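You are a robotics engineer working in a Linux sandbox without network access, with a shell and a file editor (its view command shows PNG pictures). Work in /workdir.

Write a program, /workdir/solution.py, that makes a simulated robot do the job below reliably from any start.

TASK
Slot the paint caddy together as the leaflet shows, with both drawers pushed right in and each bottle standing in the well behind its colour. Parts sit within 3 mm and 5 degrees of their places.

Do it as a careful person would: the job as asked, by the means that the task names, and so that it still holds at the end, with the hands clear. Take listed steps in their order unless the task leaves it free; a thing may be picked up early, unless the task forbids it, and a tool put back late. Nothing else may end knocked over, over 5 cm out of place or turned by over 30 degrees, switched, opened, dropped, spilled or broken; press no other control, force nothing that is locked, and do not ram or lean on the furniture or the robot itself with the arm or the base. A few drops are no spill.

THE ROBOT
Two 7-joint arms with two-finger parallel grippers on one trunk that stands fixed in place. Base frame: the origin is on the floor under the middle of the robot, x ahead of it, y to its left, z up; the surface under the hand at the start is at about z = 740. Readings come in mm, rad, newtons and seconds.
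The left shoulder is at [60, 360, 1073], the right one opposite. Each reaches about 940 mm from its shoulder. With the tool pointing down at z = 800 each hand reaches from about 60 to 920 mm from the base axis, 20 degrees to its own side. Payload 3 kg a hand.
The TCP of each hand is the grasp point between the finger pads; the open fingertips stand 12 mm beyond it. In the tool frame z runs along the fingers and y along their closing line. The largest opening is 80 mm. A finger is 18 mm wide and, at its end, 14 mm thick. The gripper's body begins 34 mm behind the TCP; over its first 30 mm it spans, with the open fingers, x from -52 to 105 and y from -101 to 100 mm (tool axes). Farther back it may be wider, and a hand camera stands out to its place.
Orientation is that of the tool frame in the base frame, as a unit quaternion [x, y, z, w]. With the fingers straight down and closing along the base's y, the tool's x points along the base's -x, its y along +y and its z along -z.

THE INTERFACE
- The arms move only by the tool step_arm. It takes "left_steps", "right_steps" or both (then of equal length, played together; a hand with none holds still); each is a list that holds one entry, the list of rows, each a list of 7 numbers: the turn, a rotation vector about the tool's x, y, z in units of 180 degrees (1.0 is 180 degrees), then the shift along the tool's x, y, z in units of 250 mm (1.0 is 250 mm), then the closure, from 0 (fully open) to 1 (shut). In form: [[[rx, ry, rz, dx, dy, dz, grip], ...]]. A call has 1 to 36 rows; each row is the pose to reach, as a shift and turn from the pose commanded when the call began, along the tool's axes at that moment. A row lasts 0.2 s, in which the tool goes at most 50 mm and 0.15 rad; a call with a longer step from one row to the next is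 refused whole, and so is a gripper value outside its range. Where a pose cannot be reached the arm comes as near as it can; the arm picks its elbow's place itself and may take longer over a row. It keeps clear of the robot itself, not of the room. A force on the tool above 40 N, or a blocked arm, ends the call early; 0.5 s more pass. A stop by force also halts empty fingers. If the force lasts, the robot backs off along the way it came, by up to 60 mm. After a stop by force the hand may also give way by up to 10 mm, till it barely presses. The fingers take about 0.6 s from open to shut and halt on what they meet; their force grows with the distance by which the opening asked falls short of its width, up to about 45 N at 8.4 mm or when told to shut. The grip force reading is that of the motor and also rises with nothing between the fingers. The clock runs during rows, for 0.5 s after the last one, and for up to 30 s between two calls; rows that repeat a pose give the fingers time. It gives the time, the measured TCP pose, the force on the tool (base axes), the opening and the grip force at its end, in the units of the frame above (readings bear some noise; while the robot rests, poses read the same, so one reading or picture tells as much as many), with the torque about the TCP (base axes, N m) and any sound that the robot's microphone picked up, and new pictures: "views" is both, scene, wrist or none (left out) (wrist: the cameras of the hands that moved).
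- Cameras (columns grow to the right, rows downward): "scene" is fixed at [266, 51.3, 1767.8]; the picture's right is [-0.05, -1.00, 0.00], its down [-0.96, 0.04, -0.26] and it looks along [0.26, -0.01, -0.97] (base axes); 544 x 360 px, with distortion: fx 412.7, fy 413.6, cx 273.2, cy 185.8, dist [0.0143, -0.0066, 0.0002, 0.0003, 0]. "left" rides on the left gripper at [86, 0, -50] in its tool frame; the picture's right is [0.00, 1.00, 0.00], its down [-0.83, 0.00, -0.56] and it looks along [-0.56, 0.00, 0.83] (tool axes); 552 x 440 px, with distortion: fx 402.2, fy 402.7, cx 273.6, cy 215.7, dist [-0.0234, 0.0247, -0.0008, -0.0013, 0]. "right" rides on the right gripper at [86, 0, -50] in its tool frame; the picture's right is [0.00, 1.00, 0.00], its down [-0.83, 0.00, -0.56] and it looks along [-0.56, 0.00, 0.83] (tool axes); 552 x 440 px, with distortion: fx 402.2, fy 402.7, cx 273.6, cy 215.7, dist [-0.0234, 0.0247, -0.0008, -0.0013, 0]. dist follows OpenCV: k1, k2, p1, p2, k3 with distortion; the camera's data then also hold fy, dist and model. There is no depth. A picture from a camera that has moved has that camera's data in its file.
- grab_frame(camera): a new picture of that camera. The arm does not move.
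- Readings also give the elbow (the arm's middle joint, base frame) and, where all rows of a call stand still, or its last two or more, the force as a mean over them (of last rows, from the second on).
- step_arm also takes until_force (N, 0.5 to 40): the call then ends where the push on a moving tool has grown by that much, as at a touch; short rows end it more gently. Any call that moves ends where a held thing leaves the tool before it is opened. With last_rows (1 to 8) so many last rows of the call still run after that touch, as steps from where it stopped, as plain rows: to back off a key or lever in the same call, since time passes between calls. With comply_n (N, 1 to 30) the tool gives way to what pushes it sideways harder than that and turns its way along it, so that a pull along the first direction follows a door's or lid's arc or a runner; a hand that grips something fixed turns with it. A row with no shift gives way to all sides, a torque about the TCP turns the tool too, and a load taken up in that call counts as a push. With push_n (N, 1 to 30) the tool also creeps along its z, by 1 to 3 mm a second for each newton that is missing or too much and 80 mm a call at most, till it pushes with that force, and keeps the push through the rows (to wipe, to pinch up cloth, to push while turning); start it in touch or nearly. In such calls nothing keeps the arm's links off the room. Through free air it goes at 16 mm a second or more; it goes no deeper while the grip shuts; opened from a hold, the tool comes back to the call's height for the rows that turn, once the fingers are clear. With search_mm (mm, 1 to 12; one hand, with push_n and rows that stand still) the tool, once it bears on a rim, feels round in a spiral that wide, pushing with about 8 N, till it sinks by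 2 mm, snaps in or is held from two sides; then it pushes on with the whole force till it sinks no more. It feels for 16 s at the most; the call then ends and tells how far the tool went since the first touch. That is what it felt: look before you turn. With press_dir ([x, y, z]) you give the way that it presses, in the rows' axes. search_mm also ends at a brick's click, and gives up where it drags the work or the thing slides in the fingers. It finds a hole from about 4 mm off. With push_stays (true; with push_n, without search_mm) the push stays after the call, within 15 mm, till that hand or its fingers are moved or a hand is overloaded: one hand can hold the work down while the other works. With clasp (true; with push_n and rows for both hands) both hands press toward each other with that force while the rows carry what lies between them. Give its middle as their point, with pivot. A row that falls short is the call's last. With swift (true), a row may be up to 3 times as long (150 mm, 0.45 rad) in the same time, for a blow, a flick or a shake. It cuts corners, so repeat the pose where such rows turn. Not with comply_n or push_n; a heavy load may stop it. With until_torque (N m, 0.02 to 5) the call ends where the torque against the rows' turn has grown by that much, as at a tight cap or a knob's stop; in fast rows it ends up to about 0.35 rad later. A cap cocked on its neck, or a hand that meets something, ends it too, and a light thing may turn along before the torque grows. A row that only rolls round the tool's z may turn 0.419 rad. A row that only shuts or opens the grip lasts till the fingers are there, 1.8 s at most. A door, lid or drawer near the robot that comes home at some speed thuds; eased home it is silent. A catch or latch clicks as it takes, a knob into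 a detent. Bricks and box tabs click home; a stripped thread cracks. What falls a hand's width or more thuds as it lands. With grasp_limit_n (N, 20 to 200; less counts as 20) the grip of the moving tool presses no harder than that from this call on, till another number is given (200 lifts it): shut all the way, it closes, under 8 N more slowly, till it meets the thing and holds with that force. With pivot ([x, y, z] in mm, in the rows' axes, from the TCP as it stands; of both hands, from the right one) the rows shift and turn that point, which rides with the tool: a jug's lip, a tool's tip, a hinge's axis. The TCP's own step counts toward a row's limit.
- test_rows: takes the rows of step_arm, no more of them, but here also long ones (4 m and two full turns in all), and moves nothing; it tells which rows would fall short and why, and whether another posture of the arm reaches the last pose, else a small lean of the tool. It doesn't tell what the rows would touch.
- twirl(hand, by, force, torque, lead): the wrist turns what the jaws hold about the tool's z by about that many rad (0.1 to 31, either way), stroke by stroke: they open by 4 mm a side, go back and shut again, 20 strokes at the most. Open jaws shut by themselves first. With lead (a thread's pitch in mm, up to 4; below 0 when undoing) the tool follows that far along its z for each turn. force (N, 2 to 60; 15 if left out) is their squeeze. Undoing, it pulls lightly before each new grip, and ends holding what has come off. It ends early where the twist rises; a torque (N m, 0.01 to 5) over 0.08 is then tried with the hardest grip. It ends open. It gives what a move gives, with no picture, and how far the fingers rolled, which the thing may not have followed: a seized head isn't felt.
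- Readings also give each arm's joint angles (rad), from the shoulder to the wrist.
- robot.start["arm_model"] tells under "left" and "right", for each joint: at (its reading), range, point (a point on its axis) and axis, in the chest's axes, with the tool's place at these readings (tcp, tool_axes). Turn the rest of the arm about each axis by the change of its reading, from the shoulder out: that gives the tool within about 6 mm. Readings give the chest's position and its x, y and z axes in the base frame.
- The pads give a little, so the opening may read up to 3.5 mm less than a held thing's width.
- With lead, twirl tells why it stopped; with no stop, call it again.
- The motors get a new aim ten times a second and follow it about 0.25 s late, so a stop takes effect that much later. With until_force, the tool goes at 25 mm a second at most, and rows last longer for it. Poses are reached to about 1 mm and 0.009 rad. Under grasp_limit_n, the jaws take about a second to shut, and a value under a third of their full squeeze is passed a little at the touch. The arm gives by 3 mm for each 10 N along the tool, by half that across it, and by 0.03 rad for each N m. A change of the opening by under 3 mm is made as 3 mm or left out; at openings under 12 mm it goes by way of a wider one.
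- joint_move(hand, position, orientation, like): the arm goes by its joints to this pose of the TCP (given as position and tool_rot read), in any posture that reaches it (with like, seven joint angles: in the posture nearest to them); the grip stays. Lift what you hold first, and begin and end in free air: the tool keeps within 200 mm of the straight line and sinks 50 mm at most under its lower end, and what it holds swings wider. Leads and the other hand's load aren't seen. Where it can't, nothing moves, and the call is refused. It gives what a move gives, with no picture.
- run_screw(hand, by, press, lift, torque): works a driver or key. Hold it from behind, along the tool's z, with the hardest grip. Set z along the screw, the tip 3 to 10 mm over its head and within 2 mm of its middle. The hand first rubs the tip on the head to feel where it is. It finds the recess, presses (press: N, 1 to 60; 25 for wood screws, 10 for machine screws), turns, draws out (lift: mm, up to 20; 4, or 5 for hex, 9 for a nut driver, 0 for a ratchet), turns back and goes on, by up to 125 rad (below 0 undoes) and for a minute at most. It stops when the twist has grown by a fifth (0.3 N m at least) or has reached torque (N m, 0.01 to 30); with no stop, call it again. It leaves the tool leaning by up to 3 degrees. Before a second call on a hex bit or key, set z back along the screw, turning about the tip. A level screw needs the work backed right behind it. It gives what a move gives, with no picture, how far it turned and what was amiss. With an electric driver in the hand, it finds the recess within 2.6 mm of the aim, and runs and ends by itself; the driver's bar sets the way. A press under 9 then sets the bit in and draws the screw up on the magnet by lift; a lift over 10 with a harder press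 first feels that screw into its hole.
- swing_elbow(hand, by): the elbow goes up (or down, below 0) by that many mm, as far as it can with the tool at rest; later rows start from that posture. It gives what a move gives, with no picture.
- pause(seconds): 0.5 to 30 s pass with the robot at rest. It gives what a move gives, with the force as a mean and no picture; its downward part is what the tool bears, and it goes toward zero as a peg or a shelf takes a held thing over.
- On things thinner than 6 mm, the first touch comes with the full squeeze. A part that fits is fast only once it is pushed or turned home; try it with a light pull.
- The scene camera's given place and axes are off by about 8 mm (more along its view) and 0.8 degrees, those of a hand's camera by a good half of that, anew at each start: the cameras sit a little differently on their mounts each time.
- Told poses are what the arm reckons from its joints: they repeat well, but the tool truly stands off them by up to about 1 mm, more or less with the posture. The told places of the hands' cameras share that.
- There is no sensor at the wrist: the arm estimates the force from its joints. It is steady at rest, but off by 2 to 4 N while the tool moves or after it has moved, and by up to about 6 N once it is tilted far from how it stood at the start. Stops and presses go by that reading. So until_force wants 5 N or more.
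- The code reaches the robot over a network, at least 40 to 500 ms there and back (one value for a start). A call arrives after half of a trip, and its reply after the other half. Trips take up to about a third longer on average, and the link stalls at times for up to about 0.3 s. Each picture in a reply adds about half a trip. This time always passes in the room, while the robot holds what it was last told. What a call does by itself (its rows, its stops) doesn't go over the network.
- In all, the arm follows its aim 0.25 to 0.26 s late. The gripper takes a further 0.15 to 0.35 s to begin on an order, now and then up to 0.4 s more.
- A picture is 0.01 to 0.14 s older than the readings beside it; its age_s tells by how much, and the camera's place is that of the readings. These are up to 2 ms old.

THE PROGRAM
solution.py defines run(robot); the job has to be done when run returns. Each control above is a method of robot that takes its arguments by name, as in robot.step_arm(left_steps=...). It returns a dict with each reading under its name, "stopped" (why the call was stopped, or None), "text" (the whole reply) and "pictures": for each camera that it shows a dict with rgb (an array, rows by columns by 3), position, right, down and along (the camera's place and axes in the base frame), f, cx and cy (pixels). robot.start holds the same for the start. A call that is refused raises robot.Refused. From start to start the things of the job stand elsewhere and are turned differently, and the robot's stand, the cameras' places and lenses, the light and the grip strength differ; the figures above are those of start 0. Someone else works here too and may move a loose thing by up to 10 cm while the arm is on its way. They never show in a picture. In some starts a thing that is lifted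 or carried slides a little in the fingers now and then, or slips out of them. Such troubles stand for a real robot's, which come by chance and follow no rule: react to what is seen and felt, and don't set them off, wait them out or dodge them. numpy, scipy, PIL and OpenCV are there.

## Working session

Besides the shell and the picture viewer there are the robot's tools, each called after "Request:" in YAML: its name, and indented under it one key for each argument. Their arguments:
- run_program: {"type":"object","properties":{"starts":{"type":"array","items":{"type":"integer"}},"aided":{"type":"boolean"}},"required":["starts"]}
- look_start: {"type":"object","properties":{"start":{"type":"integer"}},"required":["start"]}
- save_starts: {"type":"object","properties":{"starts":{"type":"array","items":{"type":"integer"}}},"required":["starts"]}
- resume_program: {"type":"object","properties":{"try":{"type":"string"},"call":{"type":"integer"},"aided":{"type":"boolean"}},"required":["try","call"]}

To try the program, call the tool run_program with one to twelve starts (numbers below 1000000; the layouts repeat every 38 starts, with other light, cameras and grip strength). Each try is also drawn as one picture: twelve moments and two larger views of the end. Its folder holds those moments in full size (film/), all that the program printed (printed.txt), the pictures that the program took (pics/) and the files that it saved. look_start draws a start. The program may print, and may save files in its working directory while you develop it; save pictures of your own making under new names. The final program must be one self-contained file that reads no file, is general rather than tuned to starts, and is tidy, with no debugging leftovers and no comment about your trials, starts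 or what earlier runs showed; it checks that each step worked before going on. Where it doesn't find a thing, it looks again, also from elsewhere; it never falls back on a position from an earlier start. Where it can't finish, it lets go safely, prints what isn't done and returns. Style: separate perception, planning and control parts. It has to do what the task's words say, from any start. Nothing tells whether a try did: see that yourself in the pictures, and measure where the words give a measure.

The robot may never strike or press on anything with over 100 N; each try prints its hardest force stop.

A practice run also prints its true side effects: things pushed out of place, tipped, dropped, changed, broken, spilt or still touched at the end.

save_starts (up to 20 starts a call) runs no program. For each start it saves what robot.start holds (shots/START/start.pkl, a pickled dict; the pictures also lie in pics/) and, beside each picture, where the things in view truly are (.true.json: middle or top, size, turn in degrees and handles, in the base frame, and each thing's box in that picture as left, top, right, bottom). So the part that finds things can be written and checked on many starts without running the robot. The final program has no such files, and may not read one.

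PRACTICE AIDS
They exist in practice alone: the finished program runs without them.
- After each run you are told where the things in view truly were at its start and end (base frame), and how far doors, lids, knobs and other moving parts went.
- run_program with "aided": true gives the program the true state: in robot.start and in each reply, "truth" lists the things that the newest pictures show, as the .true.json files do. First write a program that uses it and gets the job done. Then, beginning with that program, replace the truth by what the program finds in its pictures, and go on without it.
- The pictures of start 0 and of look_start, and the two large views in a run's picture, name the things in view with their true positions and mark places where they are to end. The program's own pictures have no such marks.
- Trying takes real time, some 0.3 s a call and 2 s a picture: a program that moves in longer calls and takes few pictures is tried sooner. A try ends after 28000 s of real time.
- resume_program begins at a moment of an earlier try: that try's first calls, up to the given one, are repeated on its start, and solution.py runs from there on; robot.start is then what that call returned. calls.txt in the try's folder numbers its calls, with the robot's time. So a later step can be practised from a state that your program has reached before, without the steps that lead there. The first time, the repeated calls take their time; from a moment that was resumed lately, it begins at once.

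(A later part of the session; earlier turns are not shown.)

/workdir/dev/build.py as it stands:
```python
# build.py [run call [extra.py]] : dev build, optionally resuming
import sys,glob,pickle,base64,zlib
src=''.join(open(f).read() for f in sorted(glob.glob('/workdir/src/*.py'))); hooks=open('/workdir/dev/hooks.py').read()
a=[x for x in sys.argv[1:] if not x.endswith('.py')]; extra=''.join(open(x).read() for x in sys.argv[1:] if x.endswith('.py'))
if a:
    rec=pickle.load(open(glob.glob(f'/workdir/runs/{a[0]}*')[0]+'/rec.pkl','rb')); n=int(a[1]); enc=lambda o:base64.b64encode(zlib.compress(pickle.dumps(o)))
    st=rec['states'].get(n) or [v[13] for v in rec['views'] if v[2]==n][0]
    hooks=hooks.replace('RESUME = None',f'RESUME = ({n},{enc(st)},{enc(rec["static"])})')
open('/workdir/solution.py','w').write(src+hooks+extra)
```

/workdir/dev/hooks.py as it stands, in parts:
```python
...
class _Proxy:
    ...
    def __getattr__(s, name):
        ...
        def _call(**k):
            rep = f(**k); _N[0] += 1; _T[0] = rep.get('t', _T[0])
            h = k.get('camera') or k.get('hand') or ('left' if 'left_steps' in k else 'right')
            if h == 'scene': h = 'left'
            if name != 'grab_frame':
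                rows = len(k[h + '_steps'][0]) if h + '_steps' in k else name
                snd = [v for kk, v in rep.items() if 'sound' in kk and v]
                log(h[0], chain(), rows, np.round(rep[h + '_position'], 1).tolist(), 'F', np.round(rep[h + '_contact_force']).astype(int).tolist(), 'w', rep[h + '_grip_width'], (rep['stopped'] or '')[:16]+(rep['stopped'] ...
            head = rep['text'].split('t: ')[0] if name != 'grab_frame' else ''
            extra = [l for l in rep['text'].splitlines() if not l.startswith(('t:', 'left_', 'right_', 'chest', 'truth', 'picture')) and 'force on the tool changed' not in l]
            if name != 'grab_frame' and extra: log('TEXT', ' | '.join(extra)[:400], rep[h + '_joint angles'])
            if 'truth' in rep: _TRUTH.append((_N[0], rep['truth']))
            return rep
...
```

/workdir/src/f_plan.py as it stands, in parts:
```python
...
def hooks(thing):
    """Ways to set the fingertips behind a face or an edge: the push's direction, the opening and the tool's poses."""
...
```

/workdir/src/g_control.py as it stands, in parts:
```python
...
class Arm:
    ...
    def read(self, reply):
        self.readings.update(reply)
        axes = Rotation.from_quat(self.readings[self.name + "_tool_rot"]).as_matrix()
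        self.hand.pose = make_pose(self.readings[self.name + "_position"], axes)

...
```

View /workdir/tmp/a.png

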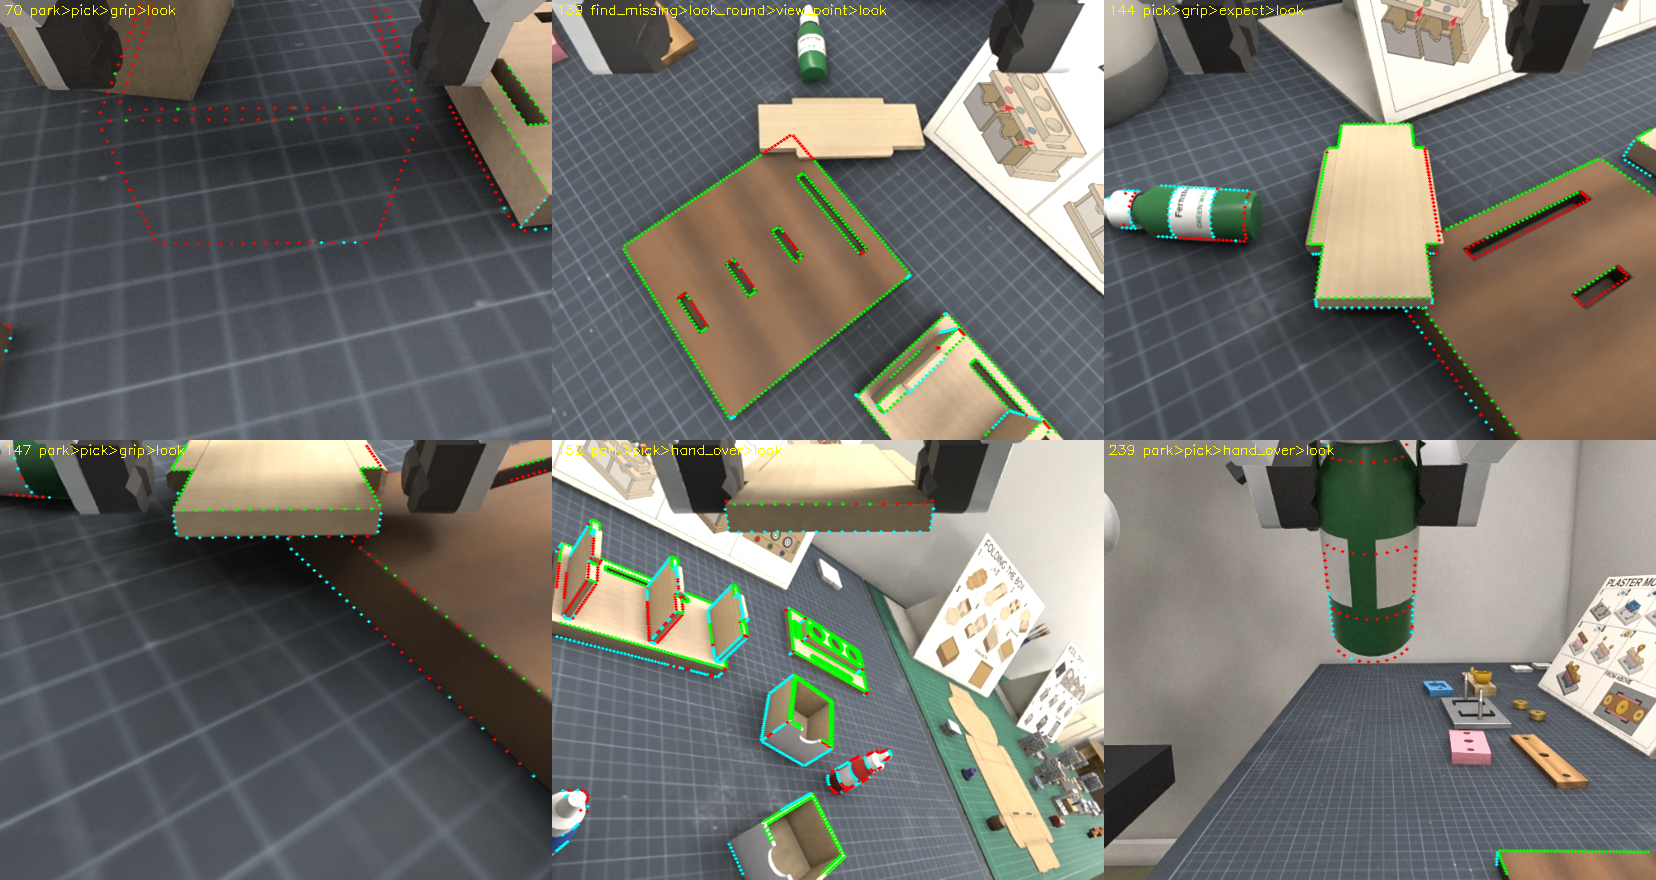

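```bash
cd /workdir && python - <<'E'
p='/workdir/dev/hooks.py'; s=open(p).read()
s=s.replace("and 'force on the tool changed' not in l]","and 'force on the tool changed' not in l and 'joints allow' not in l]")
s=s.replace("""            head = rep['text'].split('t: ')[0] if name != 'grab_frame' else ''\n""","")
s=s.replace("(rep['stopped'] or '')[:16]+(rep['stopped'] or '')[30:70], *snd)","(rep['stopped'] or '')[:40], *snd, 'J', np.round(rep[h + '_joint angles'], 1).tolist())")
open(p,'w').write(s)
E
python dev/build.py; python - <<'E'
import pickle,numpy as np
np.set_printoptions(precision=2,suppress=True,linewidth=160)
st=pickle.load(open('/workdir/shots/0/start.pkl','rb'))
for k,v in st['arm_model']['right'].items(): print(k,np.array(v).round(2).tolist())
print(np.array(st['arm_model']['left']['range']).round(2).tolist())
print([k for k in st])
E
```

```text
at [0.27, -0.16, 0.1, 2.37, 0.02, 0.93, 0.36]
range [[-2.86, 2.86], [-1.73, 1.73], [-2.86, 2.86], [0.1, 3.04], [-2.86, 2.86], [-0.58, 3.12], [-3.65, 2.08]]
point [[60.0, -360.0, 0.0], [60.0, -360.0, 0.0], [12.8, -373.0, 312.2], [88.8, -343.4, 324.9], [422.2, -217.1, 160.2], [422.2, -217.1, 160.2], [504.6, -186.3, 53.2]]
axis [[0.0, 0.0, 1.0], [-0.26, 0.96, 0.0], [-0.15, -0.04, 0.99], [-0.36, 0.93, -0.02], [0.75, 0.28, -0.6], [-0.35, 0.94, 0.0], [-0.0, 0.0, -1.0]]Traceback (most recent call last):
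  File "<stdin>", line 4, in <module>
numpy._core._exceptions._UFuncOutputCastingError: Cannot cast ufunc 'multiply' output from dtype('float64') to dtype('bool') with casting rule 'same_kind'
```

Request:
run_program:
  starts: [18]
  aided: true

```text
start 18: the program ran to its end; ended at 567 s after 284 calls; force stops 0; side effects: none; picture: runs/024_start18/film.png
truly, at the start (base frame, mm): slotted caddy base middle [622.0, -44.0, 748.0], turned -3.0 degrees; short upright panel middle [605.0, 221.0, 778.0], turned -99.0 degrees; short upright panel middle [647.0, 214.0, 778.0], turned -99.0 degrees; short upright panel middle [688.0, 207.0, 778.0], turned -99.0 degrees; long back panel middle [730.0, 201.0, 778.0], turned -99.0 degrees; caddy top middle [770.0, -317.0, 751.0], turned 2.0 degrees; small caddy drawer middle [605.0, -175.0, 761.0], turned 11.0 degrees; small caddy drawer middle [591.0, -270.0, 761.0], turned -70.0 degrees; sealed red wash middle [801.0, -73.0, 779.0], turned -77.0 degrees; sealed green wash middle [816.0, 54.0, 779.0], turned 13.0 degrees; sealed blue wash middle [743.0, -93.0, 779.0], turned -95.0 degrees; panel holder middle [667.0, 211.0, 748.0], turned -99.0 degrees; pink mould half middle [630.0, 460.0, 749.0], turned -97.0 degrees; clamp bar middle [730.0, 425.0, 745.0], turned -87.0 degrees; sealed casting stone tub middle [1000.0, 305.0, 813.0], turned -98.0 degrees; figurine middle [615.0, -655.0, 753.0], turned -75.0 degrees
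truly, at the end (base frame, mm): slotted caddy base middle [624.0, -22.0, 748.0], turned -104.0 degrees; short upright panel middle [636.0, 43.0, 778.0], turned -14.0 degrees; short upright panel middle [605.0, -85.0, 778.0], turned -13.0 degrees; long back panel middle [657.0, -30.0, 778.0], turned -104.0 degrees; caddy top middle [625.0, -22.0, 812.0], turned -104.0 degrees; sealed red wash middle [630.0, 17.0, 848.0], turned 162.0 degrees; sealed green wash middle [621.0, -21.0, 848.0], turned -64.0 degrees; sealed blue wash middle [613.0, -58.0, 849.0], turned 57.0 degrees; model barrel middle [525.0, -665.0, 752.0], turned -90.0 degrees; pink mould half middle [630.0, 460.0, 749.0], turned -97.0 degrees; figurine middle [615.0, -655.0, 753.0], turned -75.0 degrees
red bottle: the right hand did not get where it was sent
red bottle: the right hand did not get where it was sent
The caddy is put together.
```

```bash
cd /workdir && grep -E "^ *[0-9]+ +[0-9.]+ r .*(go>move)" runs/024_start18/log.txt | sed -E 's/ +[0-9.]+ r / /; s/>travel>go>move|>go>move//; s/ F \[[^]]*\] w [0-9.]+//; s/\.[0-9]+(, [-0-9.]+, [0-9.]+\])/\1/' | cut -c1-120; python - <<'E'
import pickle,numpy as np
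st=pickle.load(open('/workdir/shots/0/start.pkl','rb'))
print({k:v for k,v in st['arm_model']['right'].items() if k not in('at','range','point','axis')})
print(np.array(st['arm_model']['left']['range']).round(2).tolist())
E
```

```text
   2 survey 5 [440, -320.0, 1064.6]  J [0.1, -0.3, 0.0, 2.3, 0.0, 1.4, 0.1]
   4 survey 7 [689, -319.8, 1064.5]  J [0.1, 0.4, 0.0, 1.4, 0.0, 1.5, 0.1]
   6 survey 7 [690, -51.0, 1065.6]  J [0.4, 0.7, 0.1, 1.0, 0.0, 1.7, 0.5]
   8 travel>withdraw 13 [399, -479.3, 1080.1]  J [-0.1, -0.6, -0.2, 2.6, -0.2, 1.1, -0.2]
  24 get_bearings 13 [592, -7.8, 949.7]  J [0.3, 0.4, 0.2, 1.8, 0.1, 0.9, 1.4]
  26 get_bearings 15 [631, -39.1, 954.0]  J [0.3, 0.8, 0.4, 1.2, -0.2, 1.6, 0.1]
  28 get_bearings 11 [582, -151.0, 921.9]  J [-0.2, 0.2, 0.6, 2.3, -0.0, 0.6, -0.9]
  30 get_bearings 11 [650, -79.2, 950.0]  J [-0.0, 0.5, 0.6, 1.8, -0.5, 1.0, -1.5]
  33 travel>withdraw 19 [400, -480.7, 1079.8]  J [-0.6, -0.6, 0.2, 2.6, 0.1, 1.1, -0.4]
  52 grip 13 [621, -48.2, 856.7]  J [0.0, 0.6, 0.5, 1.8, -0.4, 0.8, -0.7]
  62 travel>withdraw 14 [398, -479.7, 1079.9]  J [-0.1, -0.6, -0.2, 2.6, -0.2, 1.1, -0.2]
 115 grip 24 [786, -321.7, 856.0]  J [0.1, 0.8, -0.0, 1.4, 0.0, 0.9, -3.1]
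 123 hover 20 [624, 15.1, 865.3]  J [0.8, 0.7, -0.3, 1.7, 0.2, 0.8, -0.9]
 132 grip 23 [609, -195.7, 859.1]  J [0.9, 0.5, -0.7, 2.1, 0.9, 0.8, 1.0]
 140 hover 36 [567, -26.4, 901.6]  J [0.9, 0.4, -0.3, 2.1, 0.1, 0.5, -1.3]
 141 hover 13 [553, 30.1, 903.0]  J [0.9, 0.4, -0.2, 2.0, -0.2, 0.6, -2.0]
 153 push_home 3 [539, 32.7, 894.8]  J [1.2, 0.4, -0.5, 2.1, -0.6, 0.4, -1.6]
 161 view_point 27 [538, -0.1, 922.0]  J [1.4, 0.4, -0.8, 2.1, 0.4, 0.7, 0.7]
 164 grip 8 [591, -268.7, 857.3]  J [0.9, 0.4, -0.7, 2.2, 0.5, 0.6, -0.5]
 172 set_down 14 [574, -299.9, 886.8]  J [0.7, 0.3, -0.6, 2.3, 0.2, 0.6, -1.6]
 179 grip 26 [575, -321.6, 858.7]  J [0.9, 0.5, -0.9, 2.3, 0.9, 0.8, 0.9]
 187 hover 36 [550, -108.6, 902.2]  J [1.0, 0.2, -0.5, 2.3, 0.1, 0.4, -1.3]
 188 hover 14 [541, -32.0, 903.3]  J [1.0, 0.3, -0.4, 2.2, -0.2, 0.5, -2.1]
 200 push_home 3 [525, -28.9, 894.8]  J [1.3, 0.4, -0.7, 2.3, -0.6, 0.3, -1.7]
 208 view_point 27 [541, 0.8, 922.9]  J [1.6, 0.5, -0.9, 2.0, 0.5, 0.8, 0.6]
 211 grip 24 [743, -92.3, 857.2]  J [0.5, 0.8, -0.2, 1.4, 0.2, 0.9, -2.6]
 219 hover 36 [617, -58.9, 893.9]  J [1.3, 0.7, -0.9, 1.9, 0.7, 0.9, 0.7]
 220 hover 2 [613, -58.2, 894.1]  J [1.3, 0.7, -0.9, 1.9, 0.7, 0.9, 0.8]
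 229 travel>withdraw 13 [399, -480.8, 1079.1]  J [2.1, 0.7, -2.5, 2.6, 0.4, 1.2, -0.7]
 247 grip 27 [801, -73.0, 859.2]  J [2.9, -1.3, -2.0, 1.2, -1.3, 1.1, -2.5]
 255 hover 27 [708, -26.0, 932.8]  J [2.9, -1.4, -1.6, 1.3, -1.5, 1.6, -1.2]
 258 set_down 28 [598, -274.9, 903.7]  J [2.1, -1.3, -1.6, 1.9, -1.2, 1.6, 0.9]
 265 grip 4 [598, -275.5, 857.3]  J [2.0, -1.4, -1.7, 2.1, -1.4, 1.4, 0.9]
 273 hover 20 [630, 17.1, 950.4]  J [2.8, -1.4, -1.6, 1.5, -1.4, 1.6, -0.1]
 282 view_point 13 [542, -0.9, 921.5]  J [2.6, -1.3, -1.6, 2.0, -1.4, 1.4, 1.6]
 284 attempt>withdraw 13 [399, -480.3, 1079.4]  J [1.1, -1.4, -1.0, 2.5, -1.0, 1.8, 0.6]
{'slides': [False, False, False, False, False, False, False], 'tcp': [504.6, -186.2, -46.8], 'tool_axes': [[-1.0, 0.0026, 0.0008], [0.0026, 1.0, 0.0011], [-0.0008, 0.0011, -1.0]]}
[[-2.86, 2.86], [-1.73, 1.73], [-2.86, 2.86], [0.1, 3.04], [-2.86, 2.86], [-0.58, 3.12], [-3.65, 2.08]]
```

```bash
cd /workdir && wc -l src/*.py && cat src/g_control.py && cat src/h_job.py
```

```text
   105 src/a_head.py
   237 src/b_parts.py
   229 src/c_vision.py
   300 src/d_detect.py
   212 src/e_world.py
   533 src/f_plan.py
   128 src/g_control.py
   599 src/h_job.py
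  2343 total
# ======================================================================================
# Control
# ======================================================================================

class Setback(Exception):
    """A step has not worked. The job takes stock and tries it again."""


class Arm:
    """One arm with its gripper and camera. A part that it holds is seated in its hand."""

    def __init__(self, robot, name, readings):
        self.robot, self.name, self.readings = robot, name, readings
        chest = make_pose(readings["chest position"], np.transpose(readings["chest axes"]))
        self.reach = Reach(readings["arm_model"][name], chest)
        self.mount = Mount()
        self.hand = Thing(name + " hand", None)
        self.read({})
        self.aim, self.asked_opening, self.grasp = self.pose, OPEN, None
        self.rest = tool_pose((400, 480 * self.reach.side, 1080), 0.0)

    def read(self, reply):
        self.readings.update(reply)
        axes = Rotation.from_quat(self.readings[self.name + "_tool_rot"]).as_matrix()
        self.hand.pose = make_pose(self.readings[self.name + "_position"], axes)

    @property
    def pose(self):
        return self.hand.pose

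    @property
    def opening(self):
        return self.readings[self.name + "_grip_width"]

    @property
    def held(self):
        return self.hand.children[0] if self.hand.children else None

    @property
    def at_rest(self):
        return gap(self.pose, self.rest)[0] < 10

    def boxes(self):
        """Boxes round the hand and what it holds, in the tool's axes."""
        loads = [carry(thing.local, thing.shape.corners) for thing in self.hand.children]
        return np.array([*hand_boxes(self.opening), *([load.min(0), load.max(0)] for load in loads)])

    def view_of(self, reply):
        return View(reply["pictures"][self.name], self.mount, self.pose, self.opening)

    def look(self):
        reply = self.robot.grab_frame(camera=self.name)
        self.read(reply)
        return self.view_of(reply)

    def follow(self, poses, **options):
        """Run through the poses, one to a row. Returns False if the robot stopped on the way."""
        for first in range(0, len(poses), 36):
            batch = poses[first:first + 36]
            steps = inv(self.aim) @ np.array(batch)
            rows = [[*map(float, (*twist(step) / np.pi, *step[:3, 3] / 250, 1 - self.asked_opening / OPEN))] for step in steps]
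            try:
                reply = self.robot.step_arm(**{self.name + "_steps": [rows]}, **options)
            except self.robot.Refused as refusal:
                raise Setback(f"a move of the {self.name} hand was refused: {refusal}") from refusal
            self.read(reply)
            # The commanded pose is not told; it is reckoned from the rows and drawn toward the readings.
            error = inv(batch[-1]) @ self.pose
            astray = reply["stopped"] or np.linalg.norm(error[:3, 3]) > 3 or np.linalg.norm(twist(error)) > 0.025
            self.aim = self.pose if astray else batch[-1] @ nudge(0.2 * np.r_[error[:3, 3], twist(error)])
            if self.held and not self.has_hold():
                raise Setback(f"the {self.held.name} has slipped out of the fingers")
            if reply["stopped"]:
                return False
        return True

    def move(self, *waypoints, pace=FAST):
        """Move in straight lines through free air, with a halt at each corner."""
        poses, last = [], self.aim
        for waypoint in waypoints:
            if change(last, waypoint) > 0.1:
                poses += self.reach.line(last, waypoint, pace) + [waypoint]
                last = waypoint
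        went = self.follow(poses)
        distance, angle = gap(self.pose, waypoints[-1])
        if not went or distance > 6 or angle > 0.06:
            raise Setback(f"the {self.name} hand did not get where it was sent")

    def settle(self, target, tolerance):
        """Get the held part as near to a pose as the joints' friction allows, by a few small corrections."""
        for _ in range(5):
            if misfit(self.held, target) < tolerance:
                break
            error = inv(self.pose) @ self.tool_for(target)
            self.move(self.aim @ nudge(0.6 * np.r_[error[:3, 3], twist(error)]), pace=GENTLE)

    def tool_for(self, target):
        """The tool's pose that puts the held part at the target."""
        return target @ inv(self.held.local)

    def feel(self, *waypoints, force=8.0):
        """Move slowly through the waypoints till something resists. Returns whether it got to the last."""
        legs = zip((self.aim, *waypoints), waypoints)
        return self.follow([pose for leg in legs for pose in self.reach.line(*leg, (4.0, 0.03))], until_force=force)

    def set_opening(self, opening):
        opening = float(np.clip(opening, 0, OPEN))
        if opening != self.asked_opening:
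            self.asked_opening = opening
            self.follow([self.aim] * 2)

    def close_on(self, grasp):
        """Shut the fingers. Returns whether they hold something of the width expected."""
        self.set_opening(0)
        return grasp.width - 4 < self.opening < grasp.width + 2.5

    def take(self, thing, grasp):
        """Note that the fingers have closed on a part: the pads centre it and set it square between them."""
        error = inv(grasp.pose) @ inv(thing.pose) @ self.pose
        thing.seat(self.hand, inv(grasp.pose @ nudge(np.r_[error[:3, 3], twist(error)] * (1, 0, 1, 0, 1, 0))))
        self.grasp = grasp

    def has_hold(self):
        return self.opening > self.grasp.width - 4

    def let_go(self):
        self.held.unseat()
        self.set_opening(self.grasp.opening)


# ======================================================================================
# The job
# ======================================================================================

SURVEY = {"right": ((440, -320, -20), (690, -320, -15), (690, -50, -15)),
          "left": ((440, 240, -20), (690, 240, -15), (440, -30, -20))}  # x, y and pitch of the tool
PLAY = {"panel": 0.8, "top": 0.7, "bottle": 0.9, "drawer": 0.5}  # how well a part must be lined up
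ATTEMPTS = 8


class Scout:
    """Moving the hands about the table, and looking with their cameras."""

    def __init__(self, robot):
        readings = dict(robot.start)
        self.arms = [Arm(robot, name, readings) for name in ("right", "left")]
        self.first_views = [arm.view_of(robot.start) for arm in self.arms]
        self.world = World()
        self.sought = set()  # parts that have been looked for in vain

    def other(self, arm):
        return self.arms[arm is self.arms[0]]

    def go(self, arm, pose):
        obstacles = self.world.obstacles() + [marker(self.other(arm).pose, self.other(arm).boxes())]
        arm.move(*plan_travel(arm.reach, arm.aim, pose, arm.boxes(), obstacles), pace=STEADY if arm.held else FAST)

    def withdraw(self, arm):
        if not arm.at_rest:
            self.go(arm, arm.rest)

    def travel(self, arm, pose):
        """Take a hand to a pose, with the other one out of the way."""
        self.withdraw(self.other(arm))
        self.go(arm, pose)

    def above(self, arm, pose):
        """The pose, raised till the hand and its load are well clear of what stands there."""
        return raised(pose, arm.boxes(), max(TRAVEL_LEVEL, self.world.skyline(pose[:3, 3])) + 15)

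    def lift(self, arm):
        arm.move(self.above(arm, arm.aim), pace=STEADY)

    def look(self, arm, around=True):
        """Take a picture and bring the held part, and all around it, up to date. Returns it and the things seen."""
        view = arm.look()
        if arm.held:
            self.world.track_held(view, arm.held)
        return view, self.world.observe(view) if around else []

    def expect(self, arm, thing):
        """Look at a thing; it counts as missing unless it is seen."""
        if thing not in self.look(arm)[1] and not thing.fallen:
            self.world.lose(thing)

    def need(self, *things):
        for thing in things:
            if thing.root() in self.world.missing:
                raise Setback(f"the {thing.root().name} is not to be seen")

    def view_point(self, point, distance, heading, pitch=rad(-15)):
        """Go to look at a point with the hand that suits; heading gives the wanted yaw for an arm."""
        arms = [arm for arm in self.arms if arm.held] or self.arms
        plans = [plan_view(arm, self.world, point, distance, heading(arm), pitch) for arm in arms]
        best = np.argmin([cost + 0.5 * arm.at_rest for arm, (_, cost) in zip(arms, plans)])
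        if np.isinf(plans[best][1]):
            raise Setback("there is no place to look from")
        if not arms[best].held:
            arms[best].set_opening(OPEN)
        self.travel(arms[best], plans[best][0])
        return self.look(arms[best])

    def survey(self, offset=0.0):
        """Look over the whole table from above. Returns the views."""
        views = []
        for arm in self.arms:
            arm.set_opening(OPEN)
            for x, y, pitch in SURVEY[arm.name]:
                self.travel(arm, tool_pose((x, y + offset, TABLE + 325), 0.0, rad(pitch)))
                views.append(arm.look())
        return views

    def get_bearings(self):
        """Find all parts, learn how the cameras sit on the hands and map the free table."""
        world = self.world
        views = self.survey() + self.first_views
        detect_leaflet(views, world.leaflet)
        world.discover(views, [thing for thing in world.missing if thing.shape is not BOTTLE])
        for arm in self.arms[::-1]:
            own = [view for view in views if view.mount is arm.mount]
            wooden = [thing.pose[:3, 3] for thing in world.standing()] or [np.array([600, 0, TABLE])]
            point = min(wooden, key=lambda p: np.linalg.norm(p[:2] - (560, 100 * arm.reach.side)))
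            for yaw, pitch in ((80, -10), (0, -25), (-40, 10), (-100, -10)):
                heading = arm.reach.azimuth(point) + arm.reach.side * rad(yaw)
                pose, cost = plan_view(arm, world, point, 300, heading, rad(pitch))
                if np.isfinite(cost):
                    self.travel(arm, pose)
                    own.append(arm.look())
                    views.append(own[-1])
            world.calibrate(own)
        world.discover(views[::-1], list(world.missing))
        world.map_mat(views)

    def look_round(self, thing, point):
        """Search the table round a point from three sides, for a missing part and for what it has knocked."""
        world, point, views = self.world, np.r_[point[:2], TABLE], []
        for yaw in rad((0, 70, -70)):
            views.append(self.view_point(point, 330, lambda arm: arm.reach.azimuth(point) + yaw)[0])
            world.discover(views[-1:], [thing])
        if thing not in world.missing and False in [world.track(view, thing, NUDGED) for view in views]:
            world.lose(thing)
        for first_round in (True, False):
            for other in world.missing[::-1]:
                if other is thing or np.linalg.norm(other.pose[:2, 3] - point[:2]) < 150:
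                    world.search_fallen(views, other, point)
            for panel in list(world.holder.children) if first_round else []:
                verdicts = [world.is_seated(view, panel) for view in views]
                if verdicts.count(False) > verdicts.count(True):
                    world.lose(panel)
        if thing.shape is DRAWER and thing.fallen and thing not in world.missing:
            # Only a close look tells a drawer's open side from its bottom.
            for side in thing.pose[:3, 2] * [[1], [-1]]:
                self.view_point(carry(thing.pose, 21 * Z), 170, lambda _: np.arctan2(side[1], side[0]), 0.0)

    def find_missing(self):
        """Look for what is not where it was: first round there, then all over the table."""
        world, searched = self.world, set(self.sought)
        while nearby := [thing for thing in world.missing if thing not in searched and thing.pose[:2, 3].any()]:
            searched.add(nearby[0])
            self.look_round(nearby[0], nearby[0].pose[:3, 3])
        for offset in (50, -50):
            if set(world.missing) - self.sought and not any(arm.held for arm in self.arms):
                views, wanted = self.survey(offset), list(world.missing)
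                for view in views:
                    world.observe(view)
                world.discover(views, list(world.missing))
                for thing in wanted:
                    found = thing not in world.missing
                    self.look_round(thing, thing.pose[:3, 3] if found else likeliest_spot(views, thing, world.scene(), world.room))
        self.sought = set(world.missing)


class Handler(Scout):
    """Taking parts, moving them and putting them down."""

    def __init__(self, robot):
        super().__init__(robot)
        self.taken_from = None
        self.pushes = Counter()

    def grip(self, arm, thing, grasp):
        """Close the fingers on a part, after a look from above it and another one from round it."""
        world, root, planned, boxes = self.world, thing.root(), thing.pose, hand_boxes(grasp.opening)
        arm.set_opening(grasp.opening)
        self.travel(arm, self.above(arm, backed_off(planned @ grasp.pose, 30)))
        self.expect(arm, root)
        target = thing.pose @ grasp.pose
        if root in world.missing or change(planned, thing.pose) > 12:
            raise Setback(f"the {thing.name} has been moved")
        if separation(target[None], boxes, world.obstacles(thing)).min() < -1:
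            raise Setback(f"something is in the way of the {thing.name}")
        near = backed_off(target, 30)
        arm.move(raised(near, boxes), pace=STEADY)
        if arm.feel(near, target, force=12):
            self.look(arm)
            if root in world.missing or change(target, thing.pose @ grasp.pose) > 7:
                raise Setback(f"the {thing.name} has been moved")
            if arm.close_on(grasp):
                return
        world.lose(root if root is world.base else thing)
        raise Setback(f"the fingers did not get hold of the {thing.name}")

    def pick(self, thing, plan):
        """Take a part up, and pass it to the other hand if that is the plan. Returns the last leg of the plan."""
        thing.pose = plan.source
        self.grip(plan.arm, thing, plan.grasp)
        self.taken_from = thing.pose
        plan.arm.take(thing, plan.grasp)
        plan.arm.move(backed_off(plan.arm.aim, 12), pace=GENTLE)
        self.lift(plan.arm)
        if plan.onward:
            self.hand_over(plan)
        return plan.legs()[-1]

    def hand_over(self, plan):
        giver, taker, grasp, thing = plan.arm, plan.onward.arm, plan.onward.grasp, plan.arm.held
< truncated lines 327-440 >
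... keep_out), depth + 1)
        return bool(in_way)

    def is_blocked(self, thing, plan, depth=0):
        if plan.arm is None or depth > 3:
            raise Setback(f"there is no way to take the {thing.name}")
        hands = [(hand_boxes(leg.grasp.opening), [leg.source @ leg.grasp.pose, leg.goal @ leg.grasp.pose]) for leg in plan.legs()]
        return self.clear_way(hands, [thing], depth)

    def park(self, thing, plan, depth=0):
        """Carry out a plan that ends at a resting place, or else do the first thing that clears its way."""
        if not self.is_blocked(thing, plan, depth):
            last = self.pick(thing, plan)
            self.put_down(last.arm, last.goal)

    def push(self, things, onward):
        """Push one of the things to where the next step gets cheapest. Returns whether there was a way."""
        world = self.world
        plans = [(plan_drag(self.arms, world, thing, partial(onward, thing)), thing) for thing in things if self.pushes[thing] < 8]
        drag, thing = min(plans, key=lambda plan: plan[0].cost, default=(Drag(np.inf), None))
        if drag.arm is None:
            return False
        arm, planned = drag.arm, thing.pose
        shifts = [shift(*drag.way * share) for share in (0, 0.3, 0.65, 1)]
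        if self.clear_way([(hand_boxes(drag.opening), shifts @ drag.start), (thing.shape.boxes, shifts[1:] @ planned)], thing.family()):
            return True
        self.pushes[thing] += 1
        arm.set_opening(drag.opening)
        self.travel(arm, self.above(arm, drag.start))
        self.expect(arm, thing)
        if thing in world.missing or change(planned, thing.pose) > 12:
            raise Setback(f"the {thing.name} has been moved")
        start, direction = shift(*(thing.pose - planned)[:2, 3]) @ drag.start, unit(drag.way)
        if arm.feel(start, force=10):
            arm.feel(shift(*drag.way + HOOK_GAP * direction) @ start, force=20)
            thing.pose = shift(*max((arm.pose - start)[:3, 3] @ direction - HOOK_GAP, 0) * direction) @ thing.pose
            arm.move(shift(*-4 * direction) @ arm.aim, pace=GENTLE)
        self.lift(arm)
        if thing.fallen:
            world.lose(thing)
        else:
            self.expect(arm, thing)
        return True

    def slide(self, handle, plan, room=()):
        """Slide what a panel stands in by that panel, or else park a part that is in the way. Returns whether it slid."""
        carrier, arm = handle.parent, plan.arm
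        hands = plan.path @ handle.local @ plan.grasp.pose
        swept = [(carrier.shape.boxes + [[-4], [4]], plan.path[2:]), (hand_boxes(plan.grasp.opening), hands), *room]
        if self.clear_way(swept, carrier.family()):
            return False
        self.grip(arm, handle, plan.grasp)
        hold, grip = inv(plan.path[0]) @ shift(z=0.7) @ arm.aim, inv(carrier.pose) @ arm.pose
        arm.follow([pose for leg in zip(plan.path, plan.path[1:]) for pose in arm.reach.line(*(leg @ hold), (15, 0.1))])
        carrier.pose = arm.pose @ inv(grip)
        arm.set_opening(plan.grasp.opening)
        self.lift(arm)
        self.expect(arm, carrier)
        return True

    def take_stock(self):
        """Find what is missing, and stand up what has fallen as far as that can be done now."""
        world = self.world
        for _ in range(12):
            self.find_missing()
            fallen = [thing for thing in world.standing() if thing.fallen]
            plans = [(plan_rescue(self.arms, world, thing), thing) for thing in fallen]
            plan, thing = min(plans, key=lambda pair: pair[0].cost, default=(Transfer(np.inf), None))
            if plan.arm is not None:
                self.park(thing, plan)
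            elif not self.push(fallen, partial(rescue_cost, self.arms, world)):
                return

    def fetch(self, things, places, costs=0.0):
        """Pick up one of the things in a way that suits one of the places in the base. Returns the arm and that place."""
        world = self.world

        def direct(thing):
            goals = world.base.pose @ np.array(places)
            return plan_transfers(self.arms, world, thing, [thing.pose], goals, FITTING_GRASPS[thing.shape], costs)[0]

        def by_stages(thing):
            if not world.is_loose(thing):
                return Transfer(np.inf)
            return plan_parking(self.arms, world, thing, goals=world.base.pose @ np.array(places))

        for _ in range(10):
            self.take_stock()
            self.need(world.base)
            ready = [thing for thing in things if thing in world.scene() and not thing.fallen and thing.parent is not world.base]
            if not ready:
                raise Setback(f"no {things[0].name} is ready to be taken")
            thing, plan = min(((thing, direct(thing)) for thing in ready), key=lambda pair: pair[1].cost)
            staged = by_stages(thing) if plan.cost > 5 else Transfer(np.inf)
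            if staged.cost + 2 < plan.cost:
                self.park(thing, staged)
            elif plan.arm is None:
                movable = [thing, world.base] if world.is_loose(thing) else [world.base]
                if not self.push(movable, lambda _: min(direct(thing).cost, by_stages(thing).cost + 4)):
                    raise Setback(f"the {thing.name} is out of reach")
            elif not self.is_blocked(thing, plan):
                place = inv(world.base.pose) @ plan.goal
                return self.pick(thing, plan).arm, place
        raise Setback(f"the way to the {things[0].name} does not get free")

    def recover(self):
        """After a setback: put away what is still held, open the hands and raise them."""
        self.sought = set()
        for arm in sorted(self.arms, key=lambda arm: arm.held is not None):
            if arm.held and not arm.has_hold():
                self.world.lose(arm.held)
            if arm.held:
                self.lift(arm)
                self.put_away(arm)
            elif arm.asked_opening == 0:
                arm.set_opening(arm.opening + 16)
            if lowest(arm.aim, arm.boxes()) < TRAVEL_LEVEL:
                arm.move(backed_off(arm.aim, 30), pace=GENTLE)
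            self.lift(arm)


class Job(Handler):
    """The leaflet's steps, each with its checks."""

    def __init__(self, robot):
        super().__init__(robot)
        self.once_done = set()

    def bring_holder_near(self):
        """Slide the holder a little, if one of its panels is hard to reach where it stands."""
        world, holder = self.world, self.world.holder
        for _ in range(6):
            self.take_stock()
            self.need(holder)
            sites, costs = holder_sites(self.arms, world)
            plans = [(plan_slide(self.arms, world, panel, sites, costs), panel) for panel in holder.children]
            plan, handle = min(plans, key=lambda pair: pair[0].cost)
            if plan.arm is None or self.slide(handle, plan):
                return

    def site_base(self):
        """Slide the base, by a panel that stands in it, to where both hands can work on it from the front."""
        world, base = self.world, self.world.base
        for _ in range(10):
            self.take_stock()
            self.need(base)
            plan = plan_slide(self.arms, world, base.children[0], *base_sites(self.arms, world))
            world.site = base.pose if plan.arm is None else plan.path[-1]
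            if plan.arm is None or self.slide(base.children[0], plan, room=[(WORK_SPACE, [world.site])]):
                return

    def make_room(self):
        """Set aside the parts that the growing caddy would hem in."""
        for thing in self.world.standing():
            if self.world.is_loose(thing) and thing not in self.world.missing and is_hemmed_in(self.arms, self.world, thing):
                plan = plan_parking(self.arms, self.world, thing)
                if plan.arm is not None:
                    self.park(thing, plan)

    def fit_part(self, things):
        base = self.world.base
        places = self.world.empty_places(things[0], base)
        arm, place = self.fetch(things, places, [abs(place[0, 3]) / 130 for place in places])
        self.slot_in(arm, base, place)

    def enter_drawer(self):
        """Carry a drawer to an empty opening and slide it in as far as the fingers can go with it. Returns it."""
        world, base = self.world, self.world.base
        arm, place = self.fetch(world.drawers, [place @ DRAWER_OUT for place in world.empty_places(world.drawers[0], base)])
        drawer, place = arm.held, place @ inv(DRAWER_OUT)
        for side, height in ((1, 1), (-1, 1), (1, 0.3), (-1, 1.7)):
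            first, *way = place @ drawer_way(side, height)
            self.hover(arm, base, place @ DRAWER_OUT, vantage=shift(0, 25, 110))
            arm.move(*(arm.tool_for(base.pose @ shift(0, -8, z) @ first) for z in (110, 0)), pace=STEADY)
            self.line_up(arm, base, first)
            before, hold = base.pose, inv(base.pose @ first) @ arm.aim
            # A drawer that catches does not stop the hand: it shoves the caddy along.
            went = arm.feel(*(before @ np.array(way) @ hold)) and base in self.look(arm)[1]
            if went and (inv(before) @ base.pose)[1, 3] < 3 and arm.feel(before @ place @ DRAWER_LET_GO @ hold):
                arm.let_go()
                drawer.seat(base, place @ DRAWER_LET_GO @ shift(z=-1))
                arm.move(before @ shift(y=-8) @ inv(before) @ arm.aim, pace=GENTLE)
                self.lift(arm)
                return drawer
            arm.move(before @ place @ shift(0, -86, height) @ hold, pace=GENTLE)
        raise Setback("the drawer does not go in")

    def push_home(self, drawer):
        """Push a drawer right in with the shut fingers."""
        base, x = self.world.base, drawer.local[0, 3]
        stroke = np.array([pushing_pose(x, DRAWER_Y - 33 + y) for y in (-42, 3)])
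        for _ in range(5):
            self.take_stock()
            self.need(base)
            if not self.clear_way([(hand_boxes(0), base.pose @ stroke)], base.family()):
                break
        arm = min(self.arms, key=lambda a: a.reach.strain(base.pose @ stroke).max() + 2 * a.at_rest)
        arm.set_opening(0)
        self.travel(arm, raised(base.pose @ stroke[0], arm.boxes(), TRAVEL_LEVEL + 50))
        self.look(arm)
        self.need(base)
        start, end = base.pose @ stroke
        arm.move(raised(start, arm.boxes()), pace=STEADY)
        if arm.feel(start, force=12):
            arm.feel(end, force=12)
            arm.move(start, pace=GENTLE)
        self.lift(arm)
        drawer.local = shift(x, DRAWER_Y, BASE_HEIGHT)

    def view_front(self):
        base = self.world.base
        view, seen = self.view_point(carry(base.pose, (0, -30, 45)), 230, lambda _: yaw_of(base.pose) + np.pi / 2, rad(5))
        if base not in seen:
            self.world.lose(base)
            self.need(base)
        return view

    def check_drawer(self, view, drawer):
        front = drawer_front(view, self.world.base, drawer.local[0, 3])
        if front is None or front < DRAWER_Y - 33 - 2.7:
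            drawer.local = drawer.local @ shift(y=-20)
            raise Setback("the drawer is not right in")

    def fit_drawer(self):
        entered = [d for d in self.world.drawers if d.parent is self.world.base and d.local[1, 3] < DRAWER_Y - 1]
        drawer = entered[0] if entered else self.enter_drawer()
        self.push_home(drawer)
        self.check_drawer(self.view_front(), drawer)

    def fit_bottle(self, bottle):
        for _ in range(3):
            if self.world.well_colours() is None:
                self.view_front()
        if self.world.well_colours() is None:
            raise Setback("the colours before the wells are not clear")
        self.fit_part([bottle])

    def inspect(self):
        """Look the caddy over once more; what is not in its place becomes a step to do again."""
        view = self.view_front()
        for drawer in self.world.drawers:
            self.check_drawer(view, drawer)
        for bottle in self.world.bottles:
            self.confirm(view, bottle)

    def steps_left(self):
        """The steps that are still to do, in the leaflet's order, each with its name."""
        world = self.world
        fitted = Counter(t.shape for t in world.base.children if t.shape is not DRAWER or t.local[1, 3] > DRAWER_Y - 1)
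        sited = fitted[TOP] or world.site is not None and misfit(world.base, world.site) < 25
        short_panel = partial(self.fit_part, world.short_panels)
        steps = [("survey of the table", None, self.get_bearings),
                 ("placing of the holder", None, self.bring_holder_near),
                 ("first short panel", fitted[SHORT_PANEL] > 0, short_panel),
                 ("placing of the base", sited, self.site_base),
                 ("clearing round the base", None, self.make_room),
                 ("second short panel", fitted[SHORT_PANEL] > 1, short_panel),
                 ("third short panel", fitted[SHORT_PANEL] > 2, short_panel),
                 ("back panel", fitted[BACK_PANEL], partial(self.fit_part, [world.back_panel])),
                 ("top", fitted[TOP], partial(self.fit_part, [world.top])),
                 ("first drawer", fitted[DRAWER] > 0, self.fit_drawer),
                 ("second drawer", fitted[DRAWER] > 1, self.fit_drawer),
                 *((b.name, b.parent is world.base, partial(self.fit_bottle, b)) for b in world.bottles[::-1]),
                 ("last check", None, self.inspect)]
        return [(name, step) for name, done, step in steps if not (name in self.once_done if done is None else done)]

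    def attempt(self, name, step):
        """Try a step. Returns whether it went through."""
        try:
            step()
        except Setback as setback:
            print(f"{name}: {setback}")
            return False
        return True

    def wind_up(self):
        """Leave nothing in the hands, and take them clear of the table."""
        self.attempt("putting away", self.recover)
        for arm in self.arms:
            if arm.held:
                self.attempt("letting go", partial(self.set_down, arm, self.taken_from))
            self.attempt("withdrawing", partial(self.withdraw, arm))

    def run(self):
        tries, in_order = Counter(), True
        while (left := self.steps_left()) and tries[left[0][0]] < ATTEMPTS:
            name, step = left[0]
            tries[name] += 1
            in_order = in_order or self.attempt(name, self.recover) and self.attempt(name, self.take_stock)
            if in_order and name == self.steps_left()[0][0]:
                in_order = self.attempt(name, step)
                self.once_done |= {name} if in_order else set()
        self.wind_up()
        print("Not done: " + ", ".join(name for name, _ in left) if left else "The caddy is put together.")


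def run(robot):
    Job(robot).run()
```

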